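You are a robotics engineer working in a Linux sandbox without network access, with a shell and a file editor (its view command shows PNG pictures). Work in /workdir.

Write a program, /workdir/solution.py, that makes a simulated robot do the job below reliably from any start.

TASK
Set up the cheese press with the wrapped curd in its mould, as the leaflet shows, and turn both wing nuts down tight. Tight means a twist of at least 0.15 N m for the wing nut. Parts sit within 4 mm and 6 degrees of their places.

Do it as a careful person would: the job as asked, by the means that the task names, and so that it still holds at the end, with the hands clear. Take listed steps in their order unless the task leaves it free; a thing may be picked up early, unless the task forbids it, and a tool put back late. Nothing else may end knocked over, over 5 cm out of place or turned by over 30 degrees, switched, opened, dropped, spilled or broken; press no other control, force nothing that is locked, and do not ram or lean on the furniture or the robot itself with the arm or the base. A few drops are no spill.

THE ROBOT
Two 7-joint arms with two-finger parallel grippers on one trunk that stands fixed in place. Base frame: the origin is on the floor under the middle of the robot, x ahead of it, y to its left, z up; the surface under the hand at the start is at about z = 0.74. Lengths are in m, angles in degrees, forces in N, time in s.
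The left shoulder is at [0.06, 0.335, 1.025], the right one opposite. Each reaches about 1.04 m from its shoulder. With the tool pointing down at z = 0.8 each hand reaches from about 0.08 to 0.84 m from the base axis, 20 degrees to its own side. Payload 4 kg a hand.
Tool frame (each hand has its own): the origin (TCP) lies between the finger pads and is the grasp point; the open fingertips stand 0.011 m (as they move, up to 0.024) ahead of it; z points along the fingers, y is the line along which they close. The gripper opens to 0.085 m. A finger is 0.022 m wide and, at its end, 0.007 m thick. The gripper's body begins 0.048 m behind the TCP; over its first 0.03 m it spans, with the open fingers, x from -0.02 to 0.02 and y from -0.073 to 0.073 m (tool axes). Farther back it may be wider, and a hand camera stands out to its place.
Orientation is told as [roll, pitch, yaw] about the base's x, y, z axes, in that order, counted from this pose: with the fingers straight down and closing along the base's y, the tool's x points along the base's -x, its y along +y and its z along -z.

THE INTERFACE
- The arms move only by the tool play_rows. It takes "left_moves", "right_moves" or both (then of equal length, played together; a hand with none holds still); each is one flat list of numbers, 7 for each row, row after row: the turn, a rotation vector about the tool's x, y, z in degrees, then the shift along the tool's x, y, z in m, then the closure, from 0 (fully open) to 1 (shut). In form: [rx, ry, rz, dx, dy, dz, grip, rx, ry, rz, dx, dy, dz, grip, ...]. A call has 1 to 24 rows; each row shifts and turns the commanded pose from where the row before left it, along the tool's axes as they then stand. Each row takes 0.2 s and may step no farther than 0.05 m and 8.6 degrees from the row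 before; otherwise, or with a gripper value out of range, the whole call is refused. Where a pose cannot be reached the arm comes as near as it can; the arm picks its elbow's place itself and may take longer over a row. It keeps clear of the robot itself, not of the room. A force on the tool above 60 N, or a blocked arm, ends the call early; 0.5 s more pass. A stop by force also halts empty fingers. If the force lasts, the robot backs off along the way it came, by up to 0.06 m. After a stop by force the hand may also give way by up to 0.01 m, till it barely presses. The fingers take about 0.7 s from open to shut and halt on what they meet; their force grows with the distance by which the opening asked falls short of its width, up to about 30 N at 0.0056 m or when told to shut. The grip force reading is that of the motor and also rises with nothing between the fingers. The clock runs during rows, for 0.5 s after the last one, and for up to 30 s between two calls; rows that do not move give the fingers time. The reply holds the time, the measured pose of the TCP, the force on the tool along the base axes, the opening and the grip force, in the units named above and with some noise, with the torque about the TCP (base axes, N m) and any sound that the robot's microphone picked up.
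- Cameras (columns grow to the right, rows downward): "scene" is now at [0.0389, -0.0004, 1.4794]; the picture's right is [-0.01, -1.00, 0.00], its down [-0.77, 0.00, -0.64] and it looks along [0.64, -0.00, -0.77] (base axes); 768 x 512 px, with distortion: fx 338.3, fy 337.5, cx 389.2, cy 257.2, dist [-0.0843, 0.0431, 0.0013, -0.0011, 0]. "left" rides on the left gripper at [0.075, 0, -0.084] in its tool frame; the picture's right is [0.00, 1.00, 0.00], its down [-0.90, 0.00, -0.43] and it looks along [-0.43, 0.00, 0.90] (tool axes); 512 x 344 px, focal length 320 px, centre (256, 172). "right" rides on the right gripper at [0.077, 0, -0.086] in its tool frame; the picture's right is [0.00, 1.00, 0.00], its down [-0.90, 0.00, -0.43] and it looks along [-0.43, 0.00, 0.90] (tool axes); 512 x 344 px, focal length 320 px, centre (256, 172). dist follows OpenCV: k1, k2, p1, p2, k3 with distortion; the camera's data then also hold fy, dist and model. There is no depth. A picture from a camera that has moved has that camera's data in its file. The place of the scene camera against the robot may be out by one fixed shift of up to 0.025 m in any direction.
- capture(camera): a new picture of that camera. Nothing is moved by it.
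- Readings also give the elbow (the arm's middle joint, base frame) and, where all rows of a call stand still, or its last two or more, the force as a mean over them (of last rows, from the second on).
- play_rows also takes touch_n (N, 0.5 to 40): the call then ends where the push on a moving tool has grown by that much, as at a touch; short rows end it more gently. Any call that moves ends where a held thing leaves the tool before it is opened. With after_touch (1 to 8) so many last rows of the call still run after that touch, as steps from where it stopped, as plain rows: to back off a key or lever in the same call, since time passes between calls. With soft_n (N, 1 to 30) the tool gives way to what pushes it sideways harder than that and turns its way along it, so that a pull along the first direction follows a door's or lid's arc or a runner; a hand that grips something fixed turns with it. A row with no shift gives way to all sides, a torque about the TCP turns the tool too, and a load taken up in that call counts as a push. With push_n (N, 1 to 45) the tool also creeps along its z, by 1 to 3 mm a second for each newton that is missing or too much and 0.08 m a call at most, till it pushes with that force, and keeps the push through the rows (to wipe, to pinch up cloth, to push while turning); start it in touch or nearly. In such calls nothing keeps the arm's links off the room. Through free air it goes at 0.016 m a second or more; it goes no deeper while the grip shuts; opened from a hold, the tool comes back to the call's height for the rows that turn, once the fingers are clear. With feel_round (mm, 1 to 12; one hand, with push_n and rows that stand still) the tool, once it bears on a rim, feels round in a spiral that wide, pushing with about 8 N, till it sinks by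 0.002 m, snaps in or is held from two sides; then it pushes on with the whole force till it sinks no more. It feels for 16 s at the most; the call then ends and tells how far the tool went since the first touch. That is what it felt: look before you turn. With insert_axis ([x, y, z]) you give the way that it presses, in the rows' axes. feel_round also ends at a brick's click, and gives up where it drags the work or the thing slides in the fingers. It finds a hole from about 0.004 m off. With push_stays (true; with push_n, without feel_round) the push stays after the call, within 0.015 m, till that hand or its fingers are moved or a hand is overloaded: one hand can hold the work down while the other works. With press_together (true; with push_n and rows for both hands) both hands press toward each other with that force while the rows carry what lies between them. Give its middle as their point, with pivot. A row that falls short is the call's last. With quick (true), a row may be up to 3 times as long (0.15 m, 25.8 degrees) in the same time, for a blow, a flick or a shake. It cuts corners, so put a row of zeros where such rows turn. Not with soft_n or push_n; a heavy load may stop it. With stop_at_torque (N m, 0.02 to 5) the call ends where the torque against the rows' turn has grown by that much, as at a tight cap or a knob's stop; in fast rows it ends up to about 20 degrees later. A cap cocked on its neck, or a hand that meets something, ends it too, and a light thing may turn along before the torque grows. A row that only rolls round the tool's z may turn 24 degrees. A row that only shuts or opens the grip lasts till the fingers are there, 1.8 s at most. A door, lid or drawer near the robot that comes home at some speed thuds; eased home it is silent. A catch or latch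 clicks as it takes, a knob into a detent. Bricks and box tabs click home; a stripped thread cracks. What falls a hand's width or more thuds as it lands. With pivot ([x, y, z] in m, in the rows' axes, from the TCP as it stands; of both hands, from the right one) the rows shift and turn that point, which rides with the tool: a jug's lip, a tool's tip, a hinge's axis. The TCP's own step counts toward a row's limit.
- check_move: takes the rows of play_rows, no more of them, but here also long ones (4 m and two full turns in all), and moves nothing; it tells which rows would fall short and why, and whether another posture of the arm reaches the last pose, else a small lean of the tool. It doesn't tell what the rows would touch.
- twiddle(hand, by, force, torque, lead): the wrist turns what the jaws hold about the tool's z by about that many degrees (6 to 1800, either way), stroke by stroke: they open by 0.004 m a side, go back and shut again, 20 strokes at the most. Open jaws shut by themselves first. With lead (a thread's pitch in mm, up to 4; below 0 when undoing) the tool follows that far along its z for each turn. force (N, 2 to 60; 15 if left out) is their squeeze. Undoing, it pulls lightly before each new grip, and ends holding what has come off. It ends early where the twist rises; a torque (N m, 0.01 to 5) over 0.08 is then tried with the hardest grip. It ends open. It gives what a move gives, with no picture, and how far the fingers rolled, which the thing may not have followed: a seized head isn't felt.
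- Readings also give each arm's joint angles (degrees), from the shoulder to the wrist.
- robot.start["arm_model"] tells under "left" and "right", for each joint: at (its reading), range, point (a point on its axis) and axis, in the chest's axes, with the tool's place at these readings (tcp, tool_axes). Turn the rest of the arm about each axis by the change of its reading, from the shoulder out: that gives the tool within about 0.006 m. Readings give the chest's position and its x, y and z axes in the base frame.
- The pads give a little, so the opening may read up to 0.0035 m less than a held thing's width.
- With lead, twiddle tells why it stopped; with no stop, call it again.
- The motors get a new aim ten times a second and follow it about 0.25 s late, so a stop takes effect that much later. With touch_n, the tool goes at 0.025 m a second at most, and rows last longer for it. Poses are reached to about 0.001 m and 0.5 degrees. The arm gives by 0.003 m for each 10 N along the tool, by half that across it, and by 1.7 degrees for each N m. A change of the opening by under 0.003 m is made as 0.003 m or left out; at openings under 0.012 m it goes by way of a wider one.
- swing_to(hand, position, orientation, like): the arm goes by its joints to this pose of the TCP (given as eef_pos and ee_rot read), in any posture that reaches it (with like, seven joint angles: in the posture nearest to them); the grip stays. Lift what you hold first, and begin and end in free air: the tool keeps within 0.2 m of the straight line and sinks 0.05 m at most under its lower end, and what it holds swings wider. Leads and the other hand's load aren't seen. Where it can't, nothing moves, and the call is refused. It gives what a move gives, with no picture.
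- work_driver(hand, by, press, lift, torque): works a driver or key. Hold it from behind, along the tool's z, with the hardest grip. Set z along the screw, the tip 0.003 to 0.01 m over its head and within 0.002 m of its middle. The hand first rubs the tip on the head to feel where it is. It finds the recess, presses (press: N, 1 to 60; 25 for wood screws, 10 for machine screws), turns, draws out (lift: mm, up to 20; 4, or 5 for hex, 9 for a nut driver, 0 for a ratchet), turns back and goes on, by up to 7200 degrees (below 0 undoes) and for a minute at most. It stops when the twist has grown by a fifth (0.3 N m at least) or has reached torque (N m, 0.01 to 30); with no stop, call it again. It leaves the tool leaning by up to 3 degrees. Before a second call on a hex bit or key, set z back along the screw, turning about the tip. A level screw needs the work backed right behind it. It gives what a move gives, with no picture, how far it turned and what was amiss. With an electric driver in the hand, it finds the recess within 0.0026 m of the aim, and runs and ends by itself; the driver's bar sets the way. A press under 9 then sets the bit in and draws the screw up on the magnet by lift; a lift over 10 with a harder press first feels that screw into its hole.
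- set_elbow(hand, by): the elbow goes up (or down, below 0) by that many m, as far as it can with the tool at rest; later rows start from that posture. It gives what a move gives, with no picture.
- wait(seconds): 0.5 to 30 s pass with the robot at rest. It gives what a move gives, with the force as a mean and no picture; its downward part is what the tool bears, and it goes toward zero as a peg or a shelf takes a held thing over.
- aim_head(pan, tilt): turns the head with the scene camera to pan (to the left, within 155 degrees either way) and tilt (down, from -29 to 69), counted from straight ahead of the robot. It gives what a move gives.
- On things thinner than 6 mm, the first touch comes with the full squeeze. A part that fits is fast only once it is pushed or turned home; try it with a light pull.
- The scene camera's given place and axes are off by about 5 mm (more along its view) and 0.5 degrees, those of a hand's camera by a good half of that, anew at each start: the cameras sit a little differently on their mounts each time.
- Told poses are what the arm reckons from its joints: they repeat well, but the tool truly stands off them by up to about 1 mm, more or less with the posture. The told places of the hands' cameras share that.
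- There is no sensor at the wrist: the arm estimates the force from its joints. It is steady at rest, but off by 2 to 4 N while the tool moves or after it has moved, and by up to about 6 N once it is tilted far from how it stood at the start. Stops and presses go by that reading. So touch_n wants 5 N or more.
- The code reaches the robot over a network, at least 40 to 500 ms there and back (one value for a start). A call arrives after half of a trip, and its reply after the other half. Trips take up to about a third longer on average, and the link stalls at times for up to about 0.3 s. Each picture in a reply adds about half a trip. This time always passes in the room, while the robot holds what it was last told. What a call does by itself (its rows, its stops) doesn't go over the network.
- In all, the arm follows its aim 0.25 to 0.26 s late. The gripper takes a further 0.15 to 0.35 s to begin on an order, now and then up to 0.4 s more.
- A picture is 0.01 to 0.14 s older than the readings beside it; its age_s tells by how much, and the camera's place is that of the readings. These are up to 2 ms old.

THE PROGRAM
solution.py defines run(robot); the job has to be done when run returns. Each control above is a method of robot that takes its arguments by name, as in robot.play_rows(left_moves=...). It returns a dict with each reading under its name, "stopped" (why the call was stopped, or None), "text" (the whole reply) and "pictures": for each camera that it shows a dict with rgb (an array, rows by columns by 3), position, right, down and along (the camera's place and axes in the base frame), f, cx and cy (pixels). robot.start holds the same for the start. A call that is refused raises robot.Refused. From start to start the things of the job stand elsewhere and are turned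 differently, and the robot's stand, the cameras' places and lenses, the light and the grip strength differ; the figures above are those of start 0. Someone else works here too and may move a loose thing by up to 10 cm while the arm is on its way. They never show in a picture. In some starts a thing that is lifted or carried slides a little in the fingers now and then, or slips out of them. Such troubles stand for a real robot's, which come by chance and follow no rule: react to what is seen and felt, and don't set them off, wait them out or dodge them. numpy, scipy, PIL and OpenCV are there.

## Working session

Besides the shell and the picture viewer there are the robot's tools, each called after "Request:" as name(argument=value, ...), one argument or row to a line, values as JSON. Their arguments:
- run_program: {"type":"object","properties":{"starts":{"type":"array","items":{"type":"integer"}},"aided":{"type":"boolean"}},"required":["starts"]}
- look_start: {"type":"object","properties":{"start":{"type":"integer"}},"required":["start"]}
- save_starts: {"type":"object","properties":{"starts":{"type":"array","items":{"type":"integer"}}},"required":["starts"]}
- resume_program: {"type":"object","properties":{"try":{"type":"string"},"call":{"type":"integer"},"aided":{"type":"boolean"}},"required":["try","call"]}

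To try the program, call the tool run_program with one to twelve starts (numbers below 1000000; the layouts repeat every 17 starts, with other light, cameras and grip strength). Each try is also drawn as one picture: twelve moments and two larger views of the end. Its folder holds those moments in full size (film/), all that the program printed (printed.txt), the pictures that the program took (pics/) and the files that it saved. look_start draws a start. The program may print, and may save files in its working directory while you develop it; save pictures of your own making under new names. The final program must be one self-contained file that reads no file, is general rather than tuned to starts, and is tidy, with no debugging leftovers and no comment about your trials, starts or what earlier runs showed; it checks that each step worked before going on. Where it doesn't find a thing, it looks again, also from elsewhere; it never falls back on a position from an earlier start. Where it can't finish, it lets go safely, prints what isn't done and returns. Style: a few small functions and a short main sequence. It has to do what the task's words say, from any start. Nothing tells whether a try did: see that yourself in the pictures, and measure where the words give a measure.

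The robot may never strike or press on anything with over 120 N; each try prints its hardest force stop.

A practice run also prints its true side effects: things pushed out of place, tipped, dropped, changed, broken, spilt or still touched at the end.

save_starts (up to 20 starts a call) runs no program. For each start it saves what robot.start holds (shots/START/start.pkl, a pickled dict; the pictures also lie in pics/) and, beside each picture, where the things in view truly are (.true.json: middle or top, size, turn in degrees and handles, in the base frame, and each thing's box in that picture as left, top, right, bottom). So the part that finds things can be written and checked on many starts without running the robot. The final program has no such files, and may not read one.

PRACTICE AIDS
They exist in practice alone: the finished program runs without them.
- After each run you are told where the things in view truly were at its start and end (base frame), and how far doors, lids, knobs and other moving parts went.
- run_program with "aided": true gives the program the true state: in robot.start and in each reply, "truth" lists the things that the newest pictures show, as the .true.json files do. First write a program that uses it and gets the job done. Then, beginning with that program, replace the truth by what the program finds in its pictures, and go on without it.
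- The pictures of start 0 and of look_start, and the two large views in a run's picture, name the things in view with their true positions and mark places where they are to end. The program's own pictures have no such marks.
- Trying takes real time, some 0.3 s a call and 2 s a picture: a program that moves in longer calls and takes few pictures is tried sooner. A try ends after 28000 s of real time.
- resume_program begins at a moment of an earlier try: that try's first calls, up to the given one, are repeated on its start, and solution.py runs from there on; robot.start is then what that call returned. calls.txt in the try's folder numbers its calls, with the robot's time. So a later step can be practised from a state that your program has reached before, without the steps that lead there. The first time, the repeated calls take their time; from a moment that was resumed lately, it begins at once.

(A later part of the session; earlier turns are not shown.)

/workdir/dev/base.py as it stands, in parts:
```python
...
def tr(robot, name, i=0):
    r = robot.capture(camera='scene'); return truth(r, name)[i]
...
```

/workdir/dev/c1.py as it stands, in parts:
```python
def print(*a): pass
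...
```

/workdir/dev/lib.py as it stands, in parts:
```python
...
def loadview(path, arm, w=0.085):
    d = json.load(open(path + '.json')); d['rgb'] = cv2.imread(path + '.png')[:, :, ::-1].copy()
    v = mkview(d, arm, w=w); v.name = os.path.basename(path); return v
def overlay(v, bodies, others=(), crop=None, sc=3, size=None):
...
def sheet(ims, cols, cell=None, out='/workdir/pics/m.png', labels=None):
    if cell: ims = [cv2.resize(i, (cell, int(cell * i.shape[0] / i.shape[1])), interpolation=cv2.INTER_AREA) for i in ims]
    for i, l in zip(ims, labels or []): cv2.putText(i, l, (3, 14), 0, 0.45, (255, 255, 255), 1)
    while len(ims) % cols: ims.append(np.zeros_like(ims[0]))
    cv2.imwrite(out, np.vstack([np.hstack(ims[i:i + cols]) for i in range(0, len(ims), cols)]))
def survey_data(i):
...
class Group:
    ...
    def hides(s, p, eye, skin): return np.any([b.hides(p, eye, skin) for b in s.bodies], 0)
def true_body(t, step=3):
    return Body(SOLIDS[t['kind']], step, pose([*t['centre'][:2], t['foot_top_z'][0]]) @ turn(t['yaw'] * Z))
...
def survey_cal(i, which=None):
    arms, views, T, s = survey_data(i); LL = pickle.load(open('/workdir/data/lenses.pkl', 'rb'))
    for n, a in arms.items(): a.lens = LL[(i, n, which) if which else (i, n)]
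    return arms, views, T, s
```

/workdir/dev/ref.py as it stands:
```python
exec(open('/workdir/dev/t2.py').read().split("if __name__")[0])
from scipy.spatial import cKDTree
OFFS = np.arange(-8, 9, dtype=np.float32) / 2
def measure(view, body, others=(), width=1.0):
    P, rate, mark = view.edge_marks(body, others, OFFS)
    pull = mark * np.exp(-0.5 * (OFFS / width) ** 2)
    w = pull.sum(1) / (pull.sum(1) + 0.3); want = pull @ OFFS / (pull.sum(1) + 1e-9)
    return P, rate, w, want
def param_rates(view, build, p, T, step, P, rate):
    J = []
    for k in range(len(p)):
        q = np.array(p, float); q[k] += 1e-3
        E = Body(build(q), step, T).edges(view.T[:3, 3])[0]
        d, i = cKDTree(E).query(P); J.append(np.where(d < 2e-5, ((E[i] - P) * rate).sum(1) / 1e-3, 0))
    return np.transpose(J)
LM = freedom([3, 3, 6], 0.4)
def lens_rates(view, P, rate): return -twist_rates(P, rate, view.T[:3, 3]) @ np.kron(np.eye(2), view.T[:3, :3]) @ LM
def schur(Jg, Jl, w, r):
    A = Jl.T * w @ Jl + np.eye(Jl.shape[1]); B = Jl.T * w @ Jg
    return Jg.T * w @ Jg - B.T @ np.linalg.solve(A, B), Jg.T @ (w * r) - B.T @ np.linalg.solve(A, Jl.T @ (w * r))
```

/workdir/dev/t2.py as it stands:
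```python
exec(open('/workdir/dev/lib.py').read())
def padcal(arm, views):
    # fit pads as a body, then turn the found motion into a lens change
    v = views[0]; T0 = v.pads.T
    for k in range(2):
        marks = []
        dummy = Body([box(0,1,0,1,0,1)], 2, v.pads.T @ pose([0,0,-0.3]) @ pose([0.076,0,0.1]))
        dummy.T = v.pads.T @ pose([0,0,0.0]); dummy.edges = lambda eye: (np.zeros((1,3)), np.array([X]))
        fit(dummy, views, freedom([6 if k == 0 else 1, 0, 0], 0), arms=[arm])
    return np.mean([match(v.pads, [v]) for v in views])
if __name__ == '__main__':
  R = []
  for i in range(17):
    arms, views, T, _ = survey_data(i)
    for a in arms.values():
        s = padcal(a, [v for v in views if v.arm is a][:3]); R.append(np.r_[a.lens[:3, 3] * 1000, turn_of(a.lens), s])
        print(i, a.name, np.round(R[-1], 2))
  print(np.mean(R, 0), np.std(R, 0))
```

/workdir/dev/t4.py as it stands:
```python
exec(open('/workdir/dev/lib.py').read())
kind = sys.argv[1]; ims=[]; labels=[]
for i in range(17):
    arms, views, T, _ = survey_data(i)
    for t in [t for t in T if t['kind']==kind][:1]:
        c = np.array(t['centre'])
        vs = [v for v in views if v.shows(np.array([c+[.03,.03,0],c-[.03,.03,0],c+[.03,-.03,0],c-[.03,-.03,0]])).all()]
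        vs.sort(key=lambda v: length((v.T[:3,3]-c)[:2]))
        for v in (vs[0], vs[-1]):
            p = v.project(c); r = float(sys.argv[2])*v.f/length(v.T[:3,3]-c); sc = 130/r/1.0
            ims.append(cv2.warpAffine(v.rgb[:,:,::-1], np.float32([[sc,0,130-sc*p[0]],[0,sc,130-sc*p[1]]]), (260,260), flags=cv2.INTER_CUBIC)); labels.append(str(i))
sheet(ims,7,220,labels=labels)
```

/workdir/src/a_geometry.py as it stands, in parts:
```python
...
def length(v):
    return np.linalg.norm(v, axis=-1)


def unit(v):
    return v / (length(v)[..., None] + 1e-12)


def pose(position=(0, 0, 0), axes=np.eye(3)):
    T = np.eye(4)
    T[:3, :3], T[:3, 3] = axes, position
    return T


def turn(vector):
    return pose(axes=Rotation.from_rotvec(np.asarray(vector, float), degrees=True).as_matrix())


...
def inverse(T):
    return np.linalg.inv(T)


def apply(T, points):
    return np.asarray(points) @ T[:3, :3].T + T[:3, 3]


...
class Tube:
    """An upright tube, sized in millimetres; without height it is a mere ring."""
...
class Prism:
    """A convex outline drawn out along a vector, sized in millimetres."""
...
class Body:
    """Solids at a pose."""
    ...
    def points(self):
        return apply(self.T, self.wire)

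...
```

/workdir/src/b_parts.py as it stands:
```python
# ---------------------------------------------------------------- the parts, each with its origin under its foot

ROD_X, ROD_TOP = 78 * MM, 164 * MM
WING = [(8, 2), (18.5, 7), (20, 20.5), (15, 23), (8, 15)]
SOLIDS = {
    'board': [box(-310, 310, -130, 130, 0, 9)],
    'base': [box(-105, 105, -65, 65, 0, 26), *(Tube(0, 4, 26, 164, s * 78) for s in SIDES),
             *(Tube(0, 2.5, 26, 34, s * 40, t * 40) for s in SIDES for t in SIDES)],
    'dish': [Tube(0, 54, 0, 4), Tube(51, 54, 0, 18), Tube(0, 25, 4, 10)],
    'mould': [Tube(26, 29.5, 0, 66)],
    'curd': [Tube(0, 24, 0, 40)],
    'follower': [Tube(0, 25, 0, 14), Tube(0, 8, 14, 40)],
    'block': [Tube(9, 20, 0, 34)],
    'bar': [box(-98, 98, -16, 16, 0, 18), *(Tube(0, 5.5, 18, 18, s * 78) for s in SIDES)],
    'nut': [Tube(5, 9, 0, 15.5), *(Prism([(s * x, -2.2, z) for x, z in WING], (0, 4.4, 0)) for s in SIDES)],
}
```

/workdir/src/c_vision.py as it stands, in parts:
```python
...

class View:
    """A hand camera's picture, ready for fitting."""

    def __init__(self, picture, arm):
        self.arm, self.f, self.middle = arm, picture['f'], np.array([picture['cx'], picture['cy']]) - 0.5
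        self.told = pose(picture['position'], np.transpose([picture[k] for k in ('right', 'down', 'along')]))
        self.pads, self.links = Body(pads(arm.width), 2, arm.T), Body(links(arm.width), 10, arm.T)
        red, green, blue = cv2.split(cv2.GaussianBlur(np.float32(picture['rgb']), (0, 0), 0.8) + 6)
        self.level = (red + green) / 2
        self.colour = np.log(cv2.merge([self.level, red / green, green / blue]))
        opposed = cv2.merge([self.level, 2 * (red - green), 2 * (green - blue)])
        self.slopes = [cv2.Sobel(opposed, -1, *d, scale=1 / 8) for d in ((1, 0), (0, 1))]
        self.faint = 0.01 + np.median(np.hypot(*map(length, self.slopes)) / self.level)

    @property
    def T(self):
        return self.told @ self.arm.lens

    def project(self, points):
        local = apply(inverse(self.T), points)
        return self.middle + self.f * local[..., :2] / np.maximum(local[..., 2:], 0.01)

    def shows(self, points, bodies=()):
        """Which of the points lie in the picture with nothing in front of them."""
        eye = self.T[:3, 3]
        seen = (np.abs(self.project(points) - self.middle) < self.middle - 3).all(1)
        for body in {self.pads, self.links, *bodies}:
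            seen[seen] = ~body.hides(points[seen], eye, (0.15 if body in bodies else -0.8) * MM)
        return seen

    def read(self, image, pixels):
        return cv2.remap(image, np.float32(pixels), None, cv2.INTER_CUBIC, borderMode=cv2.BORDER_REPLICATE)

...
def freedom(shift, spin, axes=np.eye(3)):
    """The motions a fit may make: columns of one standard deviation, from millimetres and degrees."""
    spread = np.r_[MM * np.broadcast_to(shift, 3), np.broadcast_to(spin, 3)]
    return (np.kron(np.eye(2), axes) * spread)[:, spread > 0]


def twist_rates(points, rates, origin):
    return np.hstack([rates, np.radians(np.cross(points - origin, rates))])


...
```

View /workdir/pics/m.png

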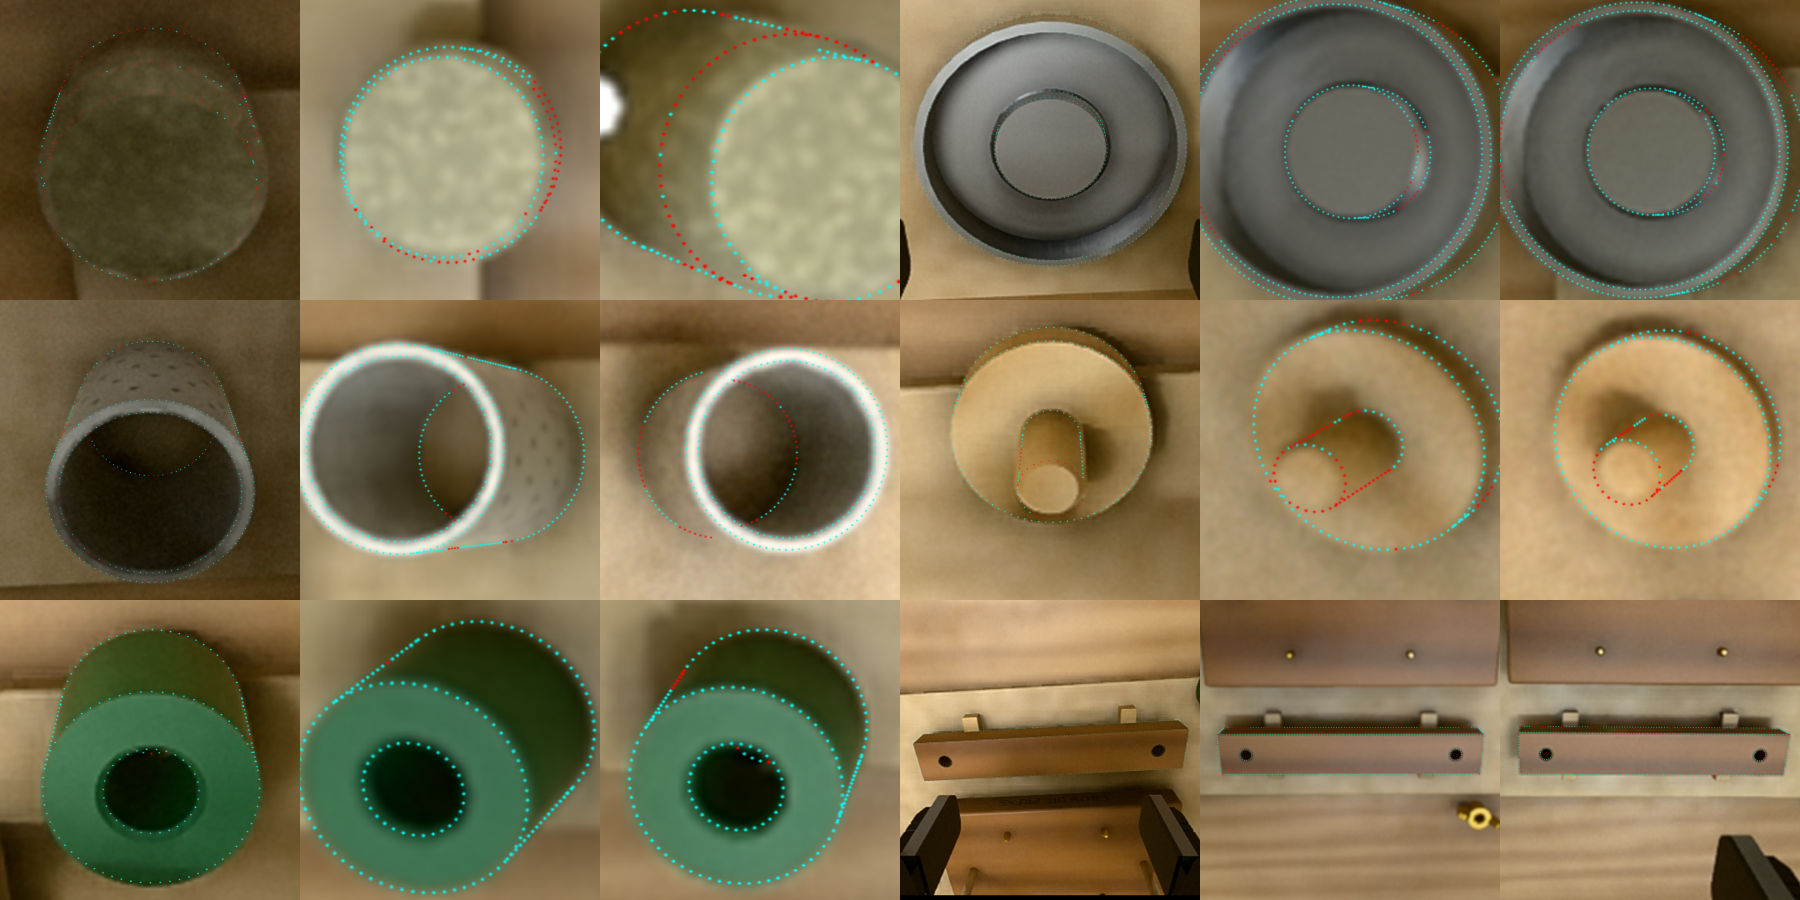

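```bash
cd /workdir; python dev/t4.py nut 0.028; cp pics/m.png pics/m1.png; for r in 008 009 015; do ls runs/${r}_start0/pics | grep -v json | grep -v scene | tr '\n' ' '; echo; done; python - <<'E'
exec(open('/workdir/dev/lib.py').read())
for i in range(17):
    _,_,T,_ = survey_data(i)
    print(i, [(t['centre'], t['yaw'], t['tilt'], t['foot_top_z']) for t in T if t['kind']=='nut'])
E
```

```text
258_right.png 260_right.png 262_right.png 264_right.png 267_right.png 272_right.png 274_right.png 277_right.png 283_right.png 287_right.png 290_right.png 294_right.png 
269_right.png 273_right.png 276_right.png 280_right.png 283_right.png 285_right.png 287_right.png 289_right.png 292_right.png 
433_right.png 440_right.png 450_right.png 455_right.png 458_right.png 463_right.png 465_right.png 467_right.png 470_right.png 472_right.png 480_right.png 482_right.png 490_right.png 493_right.png 501_right.png 503_right.png 511_right.png 513_right.png 520_right.png 522_right.png 529_right.png 531_right.png 539_right.png 542_right.png 550_right.png 552_right.png 560_right.png 562_right.png 
0 [([0.494, -0.175, 0.758], 42.0, 90, [0.749, 0.767]), ([0.637, -0.291, 0.758], -81.0, 90, [0.749, 0.767])]
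1 [([0.433, -0.168, 0.749], 176.0, 90, [0.74, 0.758]), ([0.53, -0.18, 0.758], 48.0, 90, [0.749, 0.767])]
2 [([0.423, -0.046, 0.749], 107.0, 90, [0.74, 0.758]), ([0.496, -0.279, 0.758], 92.0, 90, [0.749, 0.767])]
3 [([0.452, -0.103, 0.751], 74.0, 0, [0.74, 0.763]), ([0.562, -0.27, 0.758], -80.0, 90, [0.749, 0.767])]
4 [([0.478, -0.162, 0.749], 175.0, 90, [0.74, 0.758]), ([0.755, -0.377, 0.758], -70.0, 90, [0.749, 0.767])]
5 [([0.486, -0.234, 0.758], 39.0, 90, [0.749, 0.767]), ([0.463, -0.324, 0.749], 116.0, 89, [0.734, 0.764])]
6 [([0.56, -0.131, 0.758], 22.0, 90, [0.749, 0.767]), ([0.553, -0.266, 0.758], -121.0, 90, [0.749, 0.767])]
7 [([0.47, -0.116, 0.758], -81.0, 90, [0.743, 0.772]), ([0.494, -0.289, 0.758], -120.0, 88, [0.742, 0.773])]
8 [([0.463, -0.086, 0.75], -58.0, 133, [0.735, 0.764]), ([0.731, -0.267, 0.758], -145.0, 90, [0.743, 0.772])]
9 [([0.456, -0.072, 0.749], 174.0, 90, [0.734, 0.763]), ([0.583, -0.248, 0.758], 169.0, 90, [0.743, 0.772])]
10 [([0.453, -0.074, 0.749], 35.0, 90, [0.74, 0.758]), ([0.481, -0.281, 0.758], 122.0, 90, [0.749, 0.767])]
11 [([0.532, -0.206, 0.758], 170.0, 90, [0.749, 0.767]), ([0.641, -0.193, 0.758], -113.0, 90, [0.749, 0.767])]
12 [([0.424, -0.182, 0.749], -135.0, 90, [0.74, 0.758]), ([0.531, -0.318, 0.758], -56.0, 90, [0.743, 0.772])]
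13 [([0.497, -0.057, 0.749], 109.0, 90, [0.74, 0.758]), ([0.57, -0.154, 0.758], -73.0, 90, [0.749, 0.767])]
14 [([0.492, -0.144, 0.749], 106.0, 90, [0.74, 0.758]), ([0.755, -0.286, 0.758], 4.0, 90, [0.749, 0.767])]
15 [([0.554, -0.191, 0.758], 81.0, 90, [0.749, 0.767]), ([0.516, -0.304, 0.749], 10.0, 90, [0.734, 0.763])]
16 [([0.627, -0.177, 0.758], 102.0, 90, [0.749, 0.767]), ([0.755, -0.275, 0.758], -37.0, 90, [0.749, 0.767])]
```

View /workdir/pics/m1.png

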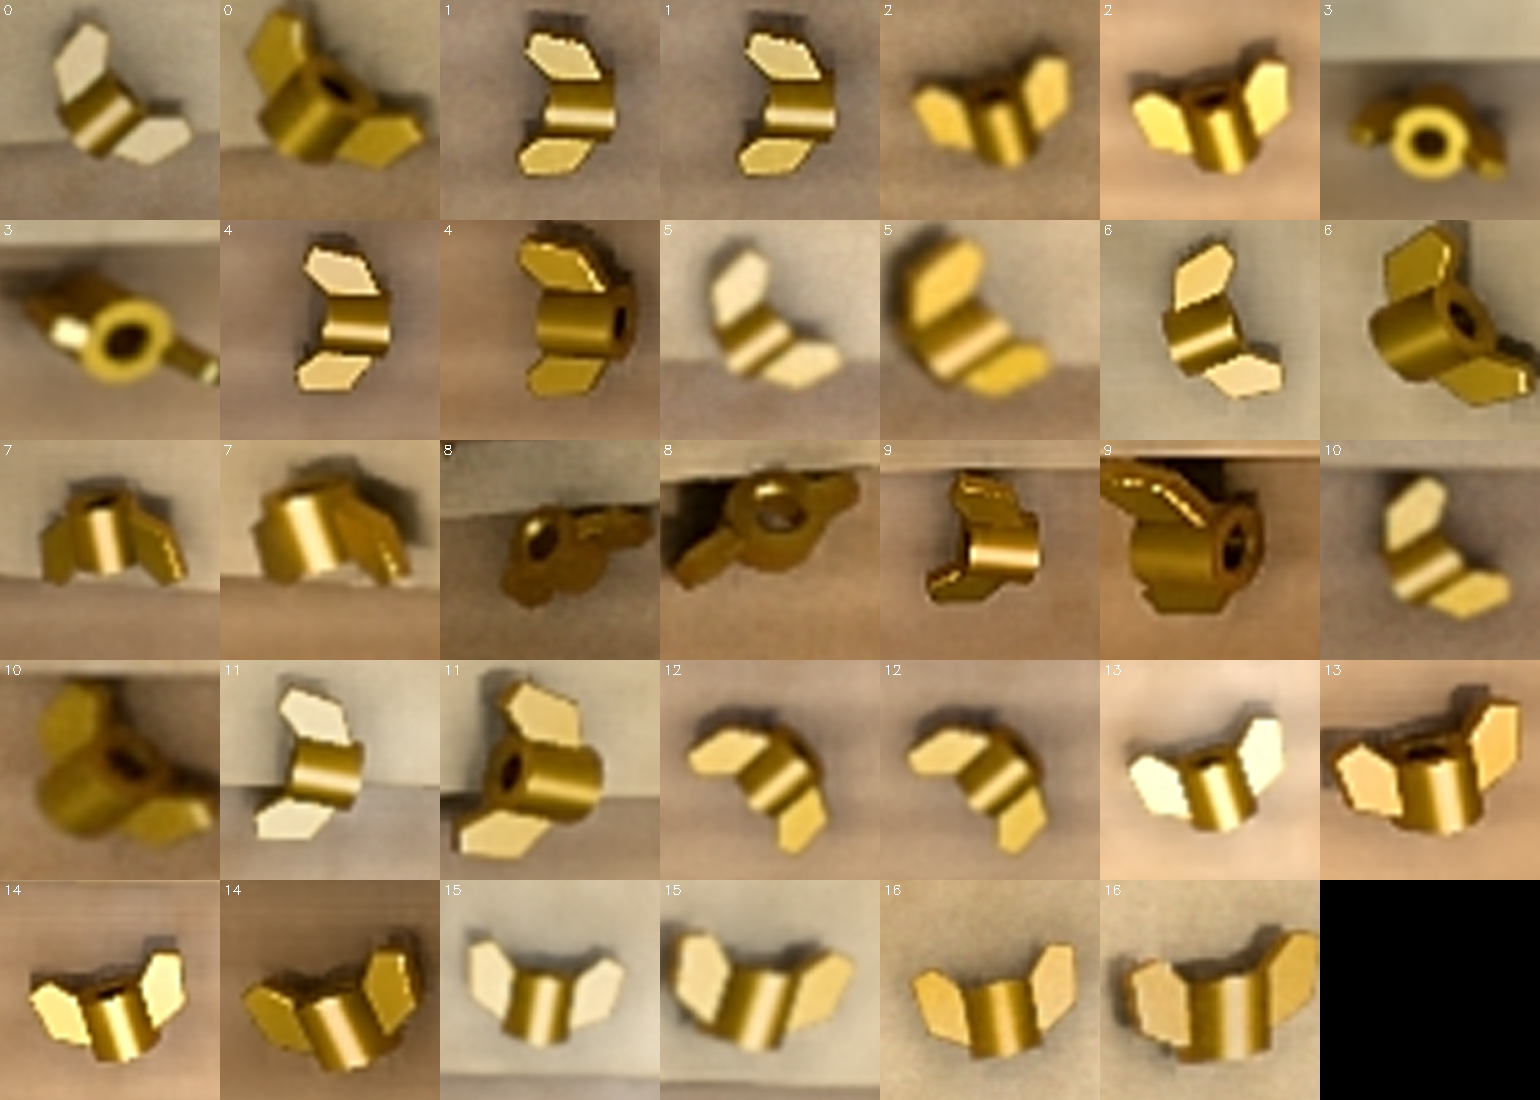

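```bash
cd /workdir; python - <<'E'
s=open('src/b_parts.py').read()
s=s[:s.index('ROD_X')]+'''ROD_X, ROD_TOP = 78 * MM, 164 * MM
WING = [(8, 2), (17, 7), (20, 15), (19.5, 22), (15.5, 23), (8, 15)]
SOLIDS = {
    'board': [box(-310, 310, -130, 130, 0, 9)],
    'base': [box(-104.4, 104.4, -64.2, 64.2, 3, 26), *(Tube(0, 3.5, 26, 164.4, s * 78) for s in SIDES),
             *(Tube(0, 1.9, 26, 34, s * 41.5, t * 41.5) for s in SIDES for t in SIDES)],
    'dish': [Tube(0, 51.4, 0, 3.5), Tube(51, 54, 0, 18), Tube(0, 24, 3.5, 9.5)],
    'mould': [Tube(26, 29.5, 0, 66)],
    'curd': [Tube(0, 21.6, 0, 40.3), Tube(0, 24, 4, 31)],
    'follower': [Tube(0, 22, 0, 2), Tube(0, 25, 2, 14), Tube(0, 7.6, 14, 38), Tube(0, 6.3, 38, 40.3)],
    'block': [Tube(8.8, 19.8, 0, 34)],
    'bar': [box(-97.8, 97.8, -15.8, 15.8, 0, 18.2), *(Tube(0, 4.4, 18.2, 18.2, s * 78) for s in SIDES)],
    'nut': [Tube(4.2, 9, 0, 15.5), *(Prism([(s * x, -2.2, z) for x, z in WING], (0, 4.4, 0)) for s in SIDES)],
}


'''
open('src/b_parts.py','w').write(s)
E
cat >> dev/lib.py <<'E'
def nut_pose(t, roll=0):
    return pose(t['centre']) @ turn(t['yaw'] * Z) @ turn(t['tilt'] * X) @ turn(roll * Z) @ pose([0, 0, -0.0115])
E
cat > dev/t13.py <<'E'
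exec(open('/workdir/dev/ref.py').read())
def build(p):
    W = [(7, p[0]), (p[1], p[2]), (p[3], p[4]), (p[5], p[6]), (p[7], p[8]), (7, p[9])]
    return [Tube(p[10], p[11], 0, p[12]), *(Prism([(s * x, -p[13], z) for x, z in W], (0, 2 * p[13], 0)) for s in SIDES)]
p = np.array([2, 17, 8, 20, 15, 19.5, 22, 15.5, 23, 14, 4.2, 9, 15.5, 2.2]); probs = []
for i in range(17):
    arms, views, T, _ = survey_cal(i)
    for t in T:
        if t['kind'] == 'nut' and t['foot_top_z'][1] - t['foot_top_z'][0] < 0.024:
            b = Body(build(p), 1, nut_pose(t)); vs = [v for v in views if v.shows(b.points()).all()]
            if i == 0: vs += [loadview('runs/003_start0/pics/' + ('015' if t['centre'][0] < .5 else '020') + '_right', arms['right'])] * 6
            if vs: probs.append([vs, b.T, b.T, [true_body(u) for u in T if u['kind'] in SOLIDS and u['kind'] not in ('nut', 'board')]])
mo = freedom([1.5,1.5,0.5],[1,1,2])
for it in range(7):
    H, g, S = 0, 0, []
    for pr in probs:
        vs, T, T0, oth = pr; b = Body(build(p), 1, T0); S.append(fit(b, vs, mo, oth)); pr[1] = b.T
        Jg, Jl, W, R = [], [], [], []
        for v in vs:
            P, rate, w, want = measure(v, b, oth, width=1.3)
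            if not len(P): continue
            Jl.append(twist_rates(P, rate, b.centre) @ mo); W.append(w); R.append(want); Jg.append(param_rates(v, build, p, b.T, 1, P, rate))
        h, gg = schur(np.vstack(Jg), np.vstack(Jl), np.hstack(W), np.hstack(R)); H = H + h; g = g + gg
    p = p + 1.3 * np.linalg.solve(H + 10 * np.eye(len(p)), g)
    E = np.array([(inverse(pr[2])@pr[1])[:3,3]*1000 for pr in probs])
    print(np.round(p, 1), 'score', np.round([np.mean(S), np.min(S)],2), 'err', E.mean(0).round(2), E.std(0).round(2))
ims=[]
for pr, k in ((probs[0], -1), (probs[1], -1), (probs[3], 0), (probs[5], -1), (probs[6], 0), (probs[9], -1)):
    b = Body(build(p), 1, pr[1]); ims.append(overlay(pr[0][k], [b], crop=b, sc=8))
sheet(ims, 3, 450)
E
python dev/t13.py
```

```text
[ 1.6 17.2  8.1 18.7 15.1 19.5 20.7 14.2 22.2 14.8  4.   8.3 16.   1. ] score [0.56 0.46] err [-0.02 -0.    0.23] [0.74 0.43 0.47]
[ 1.2 17.5  8.4 18.8 15.1 19.3 20.5 13.9 22.2 14.7  4.   8.3 16.   0.5] score [0.66 0.54] err [0.01 0.44 0.04] [0.75 0.53 0.5 ]
[ 1.1 17.6  8.5 18.8 15.1 19.4 20.5 13.8 22.3 14.5  4.   8.3 16.   0.5] score [0.67 0.55] err [0.03 0.56 0.08] [0.76 0.58 0.53]
[ 1.  17.6  8.5 18.8 15.1 19.4 20.5 13.8 22.3 14.4  4.   8.3 16.   0.4] score [0.67 0.56] err [0.02 0.57 0.09] [0.76 0.57 0.53]
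[ 0.9 17.6  8.5 18.8 15.1 19.4 20.5 13.8 22.3 14.4  4.   8.3 16.1  0.4] score [0.67 0.56] err [0.02 0.58 0.1 ] [0.76 0.58 0.52]
[ 0.9 17.7  8.5 18.8 15.1 19.4 20.5 13.8 22.3 14.5  4.   8.3 16.   0.4] score [0.67 0.56] err [0.03 0.59 0.09] [0.76 0.58 0.52]
[ 0.9 17.7  8.6 18.8 15.2 19.4 20.5 13.8 22.3 14.5  4.   8.3 16.1  0.4] score [0.67 0.56] err [0.03 0.59 0.1 ] [0.76 0.59 0.52]
```

View /workdir/pics/m.png

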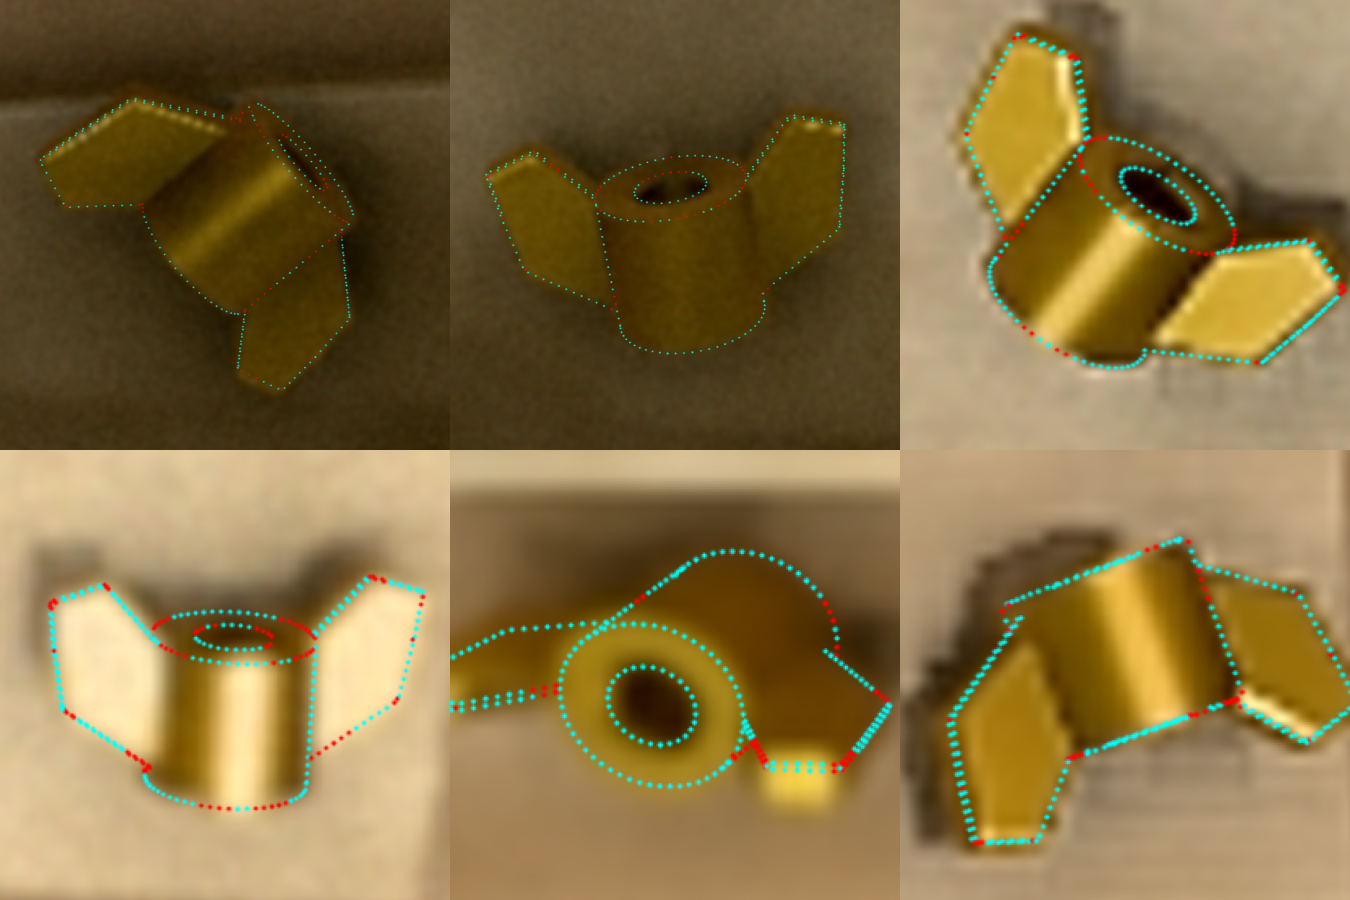

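```bash
cd /workdir; python - <<'E'
s=open('src/b_parts.py').read()
s=s.replace("WING = [(8, 2), (17, 7), (20, 15), (19.5, 22), (15.5, 23), (8, 15)]","WING = [(7, 1), (17.8, 8.3), (19.7, 20.8), (14, 22.7), (7, 14.5)]")
s=s.replace("[Tube(4.2, 9, 0, 15.5), *(Prism([(s * x, -2.2, z) for x, z in WING], (0, 4.4, 0))","[Tube(4, 8.5, 0, 16), *(Prism([(s * x, -1.5, z) for x, z in WING], (0, 3, 0))")
open('src/b_parts.py','w').write(s)
E
cat > dev/t14.py <<'E'
exec(open('/workdir/dev/lib.py').read())
PTS = dict(board=None, base=[(x,y,26) for x in (-60,-20,20,60) for y in (-25,25)], dish=[(r*np.cos(a),r*np.sin(a),z) for r,z in ((12,9.5),(38,3.5)) for a in range(6)],
  mould=[(27.7*np.cos(a),27.7*np.sin(a),66) for a in range(12)], curd=[(12*np.cos(a),12*np.sin(a),40) for a in range(12)], follower=[(18*np.cos(a),18*np.sin(a),14) for a in range(12)],
  block=[(14*np.cos(a),14*np.sin(a),34) for a in range(12)], bar=[(x,y,18) for x in (-60,-20,20,60) for y in (-8,8)])
S = {k: [] for k in [*PTS, 'table', 'nut', 'median']}
for i in range(17):
    arms, views, T, _ = survey_cal(i); tr = {t['kind']: t for t in T}
    B = true_body(tr['board']); Bi = inverse(B.T)
    lf = tr.get('leaflet'); ts = tr.get('t-shirt')
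    print(i, 'board', tr['board']['centre'][:2], tr['board']['yaw'], 'leaflet', lf and apply(Bi, lf['centre']).round(3), lf and lf['yaw'], 'shirt', ts and (ts['name'], apply(Bi, np.array(ts['corners']+ts['own_corners']))[:,0].min().round(3), ts['top_z']), 'bar', apply(Bi, tr['bar']['centre']).round(3), [t['name'] for t in T if t['kind'] not in [*SOLIDS, 'leaflet','t-shirt']])
    bp = apply(B.T, [(x*MM,y*MM,0.009) for x in range(-280,281,20) for y in range(-110,111,20)]); tp = apply(B.T, [(x*MM,y*MM,0.0) for x in range(-280,281,20) for y in range(-300,-150,20)])
    for a in arms.values():
        vs=[v for v in views if v.arm is a]
        def col(v,P):
            P=P[v.shows(P)]
            return np.median(v.read(v.colour, v.project(P)[None])[0],0) if len(P)>4 else None
        for v in vs:
            ref = col(v,bp)
            if ref is None: continue
            S['board'].append(ref); c=col(v,tp)
            if c is not None: S['table'].append(c-ref)
            S['median'].append(np.median(v.colour.reshape(-1,3),0)-ref)
            for t in T:
                if PTS.get(t['kind']) and t['tilt']==0:
                    c = col(v, apply(true_body(t).T, MM*np.array(PTS[t['kind']])))
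                    if c is not None: S[t['kind']].append(c-ref)
                if t['kind']=='nut':
                    c = col(v, apply(nut_pose(t), MM*np.array([(x,0,z) for x in (-6,-3,3,6) for z in (4,8,12)])))
                    if c is not None: S['nut'].append(c-ref)
for k,v in S.items():
    v=np.array(v); print(k, len(v), np.percentile(v,[2,50,98],0).T.round(2).tolist())
E
python dev/t14.py
```

```text
0 board [0.603, -0.02] -87.0 leaflet [0.12  0.284 0.133] -86.0 shirt ('teal t-shirt', np.float64(0.445), 0.843) bar [ 0.001 -0.085  0.028] []
1 board [0.615, 0.102] -89.0 leaflet [0.137 0.27  0.133] -96.0 shirt ('teal t-shirt', np.float64(0.468), 0.843) bar [-0.    -0.085  0.028] []
2 board [0.61, -0.003] -93.0 leaflet [0.033 0.292 0.133] -92.0 shirt ('teal t-shirt', np.float64(0.413), 0.843) bar [ 0.    -0.085  0.028] []
3 board [0.6, 0.004] -90.0 leaflet [-0.001  0.303  0.133] -87.0 shirt ('teal t-shirt', np.float64(0.42), 0.843) bar [ 0.001 -0.085  0.028] []
4 board [0.657, -0.097] -88.0 leaflet [-0.008  0.278  0.133] -92.0 shirt ('teal t-shirt', np.float64(0.418), 0.843) bar [ 0.    -0.085  0.028] []
5 board [0.604, -0.074] -91.0 leaflet [0.047 0.295 0.133] -99.0 shirt ('teal t-shirt', np.float64(0.442), 0.843) bar [ 0.    -0.085  0.028] []
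6 board [0.598, 0.027] -90.0 leaflet [0.023 0.299 0.133] -93.0 shirt ('teal t-shirt', np.float64(0.443), 0.843) bar [-0.    -0.085  0.028] []
7 board [0.594, 0.011] -94.0 leaflet [0.042 0.311 0.133] -94.0 shirt ('teal t-shirt', np.float64(0.426), 0.843) bar [-0.    -0.085  0.028] []
8 board [0.597, 0.014] -86.0 leaflet [-0.04   0.317  0.133] -89.0 shirt ('teal t-shirt', np.float64(0.429), 0.843) bar [ 0.001 -0.085  0.028] []
9 board [0.605, -0.04] -90.0 leaflet [0.065 0.313 0.133] -99.0 shirt ('teal t-shirt', np.float64(0.426), 0.843) bar [-0.    -0.085  0.028] []
10 board [0.606, 0.006] -91.0 leaflet [-0.051  0.307  0.133] -85.0 shirt ('teal t-shirt', np.float64(0.422), 0.843) bar [ 0.001 -0.085  0.028] []
11 board [0.655, -0.04] -90.0 leaflet [0.033 0.301 0.133] -88.0 shirt ('teal t-shirt', np.float64(0.426), 0.843) bar [-0.    -0.085  0.028] []
12 board [0.61, -0.026] -91.0 leaflet [-0.04   0.304  0.133] -90.0 shirt ('teal t-shirt', np.float64(0.44), 0.843) bar [ 0.    -0.085  0.028] []
13 board [0.669, 0.114] -91.0 leaflet [0.059 0.265 0.133] -92.0 shirt ('teal t-shirt', np.float64(0.43), 0.843) bar [ 0.    -0.085  0.028] []
14 board [0.655, -0.04] -90.0 leaflet [0.043 0.317 0.133] -96.0 shirt ('teal t-shirt', np.float64(0.426), 0.843) bar [-0.    -0.085  0.028] []
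15 board [0.662, -0.034] -91.0 leaflet [-0.033  0.283  0.133] -86.0 shirt ('teal t-shirt', np.float64(0.432), 0.843) bar [ 0.    -0.085  0.028] []
16 board [0.655, 0.01] -90.0 leaflet [-0.102  0.308  0.133] -92.0 shirt ('teal t-shirt', np.float64(0.426), 0.843) bar [-0.    -0.085  0.028] []
board 206 [[4.78, 5.1, 5.37], [0.06, 0.14, 0.21], [0.19, 0.28, 0.36]]
base 92 [[-0.61, -0.3, -0.1], [0.08, 0.17, 0.27], [-0.05, 0.09, 0.46]]
dish 87 [[-0.43, -0.18, 0.34], [-0.15, -0.12, -0.07], [-0.25, -0.19, -0.14]]
mould 61 [[0.1, 0.36, 0.56], [-0.19, -0.13, -0.11], [-0.26, -0.21, -0.17]]
curd 71 [[-0.18, 0.23, 0.47], [-0.11, -0.09, -0.07], [-0.09, -0.05, -0.01]]
follower 66 [[-0.02, 0.1, 0.25], [-0.0, 0.02, 0.05], [0.0, 0.07, 0.14]]
block 86 [[-0.59, -0.33, -0.09], [-0.71, -0.53, -0.37], [-0.09, 0.0, 0.11]]
bar 106 [[-0.38, -0.1, -0.0], [0.05, 0.1, 0.24], [-0.1, -0.04, 0.33]]
table 139 [[-0.2, 0.01, 0.18], [0.04, 0.07, 0.09], [-0.03, 0.04, 0.09]]
nut 186 [[-0.64, -0.25, 0.3], [0.02, 0.14, 0.24], [0.28, 1.37, 2.12]]
median 206 [[-0.44, -0.08, 0.12], [0.03, 0.06, 0.12], [0.02, 0.05, 0.18]]
```

```bash
cd /workdir; python - <<'E'
exec(open('/workdir/dev/lib.py').read())
ims=[]
for i in (7, 13):
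    arms, views, T, _ = survey_cal(i,'pad')
    G = np.stack([*np.meshgrid(np.arange(1.05,0.1,-0.0015), np.arange(0.7,-0.7,-0.0015), indexing='ij')], -1); G = np.dstack([G, 0*G[...,0]+0.749])
    acc=0; W=1e-9
    for v in views:
        px = v.project(G); w = (np.abs(px - v.middle) < v.middle - 2).all(-1) * unit(v.T[:3,3]-G)[...,2]**16
        w = w * v.shows(G[::6,::6].reshape(-1,3)).reshape(G[::6,::6].shape[:2]).repeat(6,0).repeat(6,1)[:G.shape[0],:G.shape[1]]
        acc = acc + w[...,None]*v.read(np.float32(v.rgb), px); W = W+w
    ims.append((acc/W[...,None]).clip(0,255).astype(np.uint8)[:,:,::-1].copy())
sheet(ims,2)
E
```

```text
(no output)
```

View /workdir/pics/m.png

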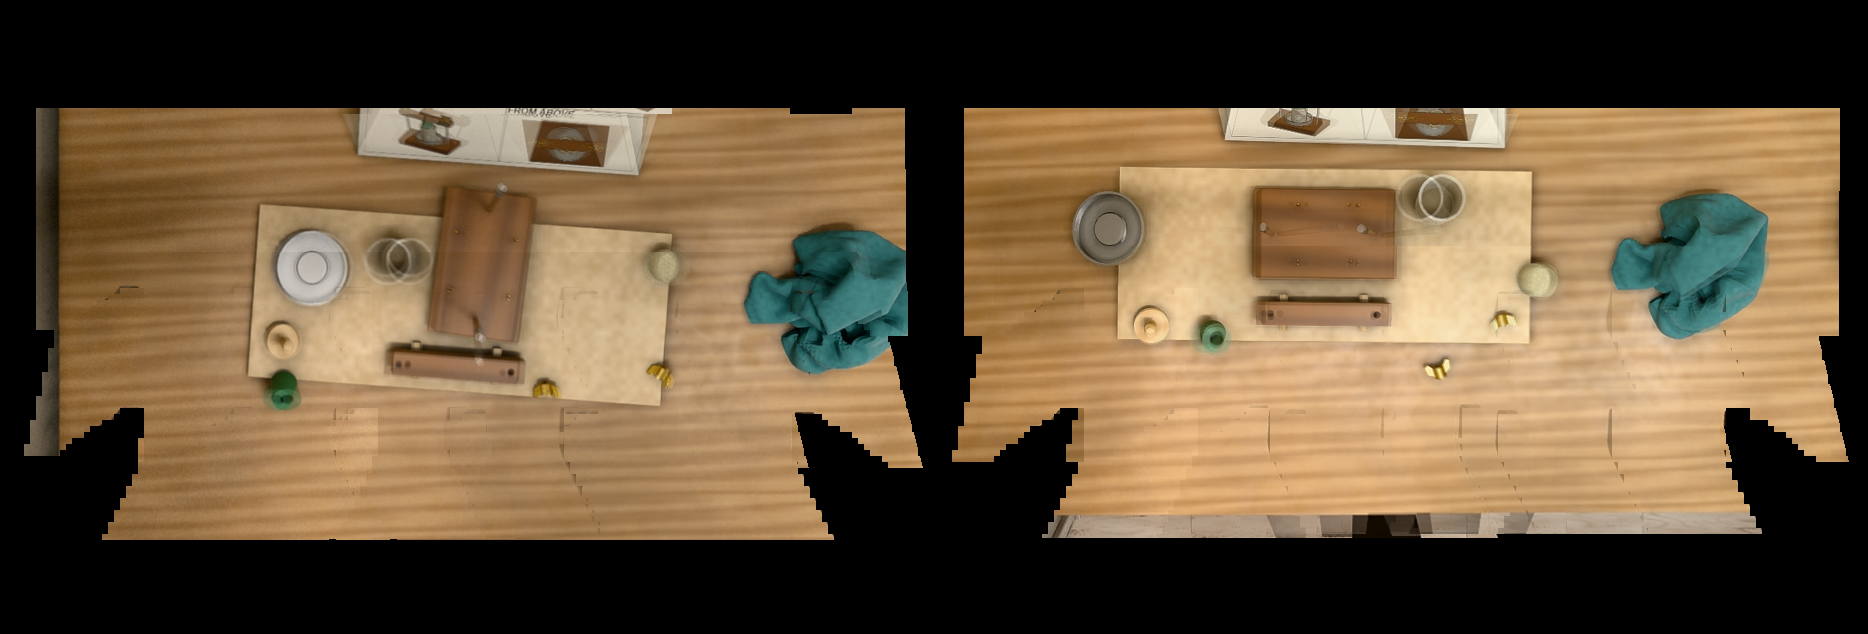

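```bash
cd /workdir; python - <<'E'
s=open('src/c_vision.py').read()
old=s[s.index("        self.level = (red + green) / 2"):s.index("    @property\n    def T(self)")]
new='''        self.level = (red + green) / 2
        self.image = cv2.merge([self.level, 2 * (red - green), 2 * (green - blue)])
        self.slopes = slopes(self.image)
        self.faint = 0.01 + np.median(np.hypot(*map(length, self.slopes)) / self.level)
        self.hue = np.log(cv2.merge([red / green, green / blue]))
        self.hue -= np.median(self.hue[self.level > 0.5 * np.median(self.level)], 0)

'''
s=s.replace(old,new)
s=s.replace("class View:",'''def slopes(image):
    return [cv2.Sobel(image, -1, *order, scale=1 / 8) for order in ((1, 0), (0, 1))]


class View:''')
open('src/c_vision.py','w').write(s)
E
cat > src/d_search.py <<'E'
def flat_maps(views, ground):
    """Edges (as doubled angles) and hues that the views agree on for a level grid of points."""
    total = np.zeros((*ground.shape[:2], 5), np.float32) + 1e-3
    for view in views:
        pixels = np.float32(view.project(ground))
        weight = (np.abs(pixels - view.middle) < view.middle - 4).all(2) * unit(view.T[:3, 3] - ground)[..., 2] ** 4
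        image = view.read(view.image, pixels)
        dx, dy = (s / image[..., :1] for s in slopes(image))
        xx, yy, xy = (dx * dx).sum(2), (dy * dy).sum(2), (dx * dy).sum(2)
        edge = np.dstack([yy - xx, -2 * xy]) / (xx + yy + (2.5 * view.faint) ** 2)[..., None]
        total += weight[..., None] * np.dstack([edge, view.read(view.hue, pixels), np.ones_like(xx)])
    return total[..., :2] / total[..., 4:], total[..., 2:4] / total[..., 4:]


def top_edges(body):
    """The edges that a body shows from above at the height where most of them lie."""
    eye = body.centre + 2 * Z
    points, directions = body.edges(eye)
    seen = ~body.hides(points, eye, 0.15 * MM) & (np.abs(directions[:, 2]) < 0.7)
    height = np.median(points[seen, 2])
    seen &= np.abs(points[:, 2] - height) < 0.007
    return points[seen, :2] @ [1, 1j], (unit(directions[seen, :2]) @ [1, 1j]) ** 2, height


def scan(kind, axes, yaws, views, corners, floor):
    """Yields likely poses of a part that rests with these axes on a floor, each with its score."""
    body = Body(SOLIDS[kind], 1, pose(axes=axes))
    body.T[2, 3] = floor - body.points()[:, 2].min()
    places, directions, height = top_edges(body)
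    cell = 1.5 * MM
    x, y = np.meshgrid(*(np.arange(a, b, cell) for a, b in np.transpose(corners)))
    ground = np.dstack([x, y, 0 * x + height])
    edges, hues = flat_maps(views, ground)
    tint = np.exp(-0.5 * (((hues - HUES[kind][0]) / HUES[kind][1]) ** 2).sum(2))
    tint = cv2.GaussianBlur(tint, (0, 0), min(body.radius / 2, 0.015) / cell)
    half = int(np.abs(places).max() / cell) + 3
    best, best_yaw = 0 * x, 0 * x
    for yaw in yaws:
        spin = np.exp(1j * np.radians(yaw))
        cells = half * (1 + 1j) + np.round(places * spin / cell)
        stencil = np.zeros((2 * half + 1,) * 2, np.complex64)
        np.add.at(stencil, (cells.imag.astype(int), cells.real.astype(int)), directions * spin ** 2 / len(places))
        score = sum(cv2.filter2D(edges[..., k], -1, part, borderType=cv2.BORDER_CONSTANT)
                    for k, part in enumerate((stencil.real, stencil.imag)))
        best_yaw[score > best], best = yaw, np.maximum(best, score)
    best *= 0.3 + tint
    for at in zip(*np.nonzero((best == cv2.dilate(best, np.ones((15, 15)))) & (best > 0.4 * best.max()))):
        yield best[at], pose([x[at], y[at], 0]) @ turn(best_yaw[at] * Z) @ body.T


E
cat > dev/t15.py <<'E'
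exec(open('/workdir/dev/lib.py').read())
HUES = dict(board=((-.06,-.05),(.06,.12)), base=((.11,.05),(.08,.25)), bar=((.06,-.05),(.08,.2)), dish=((-.18,-.24),(.08,.1)), mould=((-.19,-.26),(.08,.1)), curd=((-.15,-.1),(.06,.09)),
  follower=((-.04,.02),(.06,.1)), block=((-.6,-.05),(.2,.2)), nut=((.08,1.4),(.15,.6)))
YA = dict(board=np.arange(0,180,1.5), base=range(0,180,3), bar=range(0,180,3), nut=range(0,360,15))
for i in map(int, sys.argv[1:]):
    arms, views, T, _ = survey_cal(i,'pad'); out=[]; t0=time.time()
    for kind in HUES:
        axes = turn(90*X)[:3,:3] if kind=='nut' else np.eye(3)
        floors = dict(board=[.74], bar=[.759], base=[.749]).get(kind, [.74,.749])
        C = sorted([c for f in floors for c in scan(kind, axes, YA.get(kind,[0]), views, [(0.2,-0.6),(0.9,0.6)], f)], key=lambda c:-c[0])
        tt = [np.array(t['centre']) for t in T if t['kind']==kind]
        d = lambda c, t: length((Body(SOLIDS[kind],20,c[1]).centre-t)[:2]) < 0.015
        C = C[:40]
        good = [max([c[0] for c in C if d(c,t)]+[0]) for t in tt]; bad = max([c[0] for c in C if not any(d(c,t) for t in tt)]+[0])
        out.append(f"{kind} {'/'.join('%.2f'%g for g in good)}|{bad:.2f}{'!' if bad>min(good) else ''}")
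    print(i, ' '.join(out), round(time.time()-t0), flush=True)
E
export OMP_NUM_THREADS=1; (python dev/t15.py 0 1 > /tmp/a & python dev/t15.py 8 12 > /tmp/b; wait); cat /tmp/a /tmp/b
```

```text
0 board 0.22|0.32! base 0.77|0.44 bar 0.68|0.38 dish 0.68|0.00 mould 0.34|0.24 curd 0.55|0.22 follower 0.53|0.24 block 0.70|0.00 nut 0.20/0.30|0.19 34
1 board 0.15|0.36! base 0.62|0.44 bar 0.59|0.51 dish 0.83|0.00 mould 0.33|0.27 curd 0.45|0.26 follower 0.40|0.27 block 0.66|0.00 nut 0.17/0.20|0.23! 30
8 board 0.21|0.33! base 0.67|0.28 bar 0.53|0.47 dish 0.78|0.00 mould 0.37|0.23 curd 0.44|0.19 follower 0.54|0.23 block 0.64|0.00 nut 0.17/0.32|0.21! 31
12 board 0.49|0.39 base 0.75|0.36 bar 0.65|0.46 dish 0.95|0.00 mould 0.37|0.30 curd 0.65|0.23 follower 0.31|0.25 block 0.65|0.00 nut 0.16/0.26|0.24! 30
```

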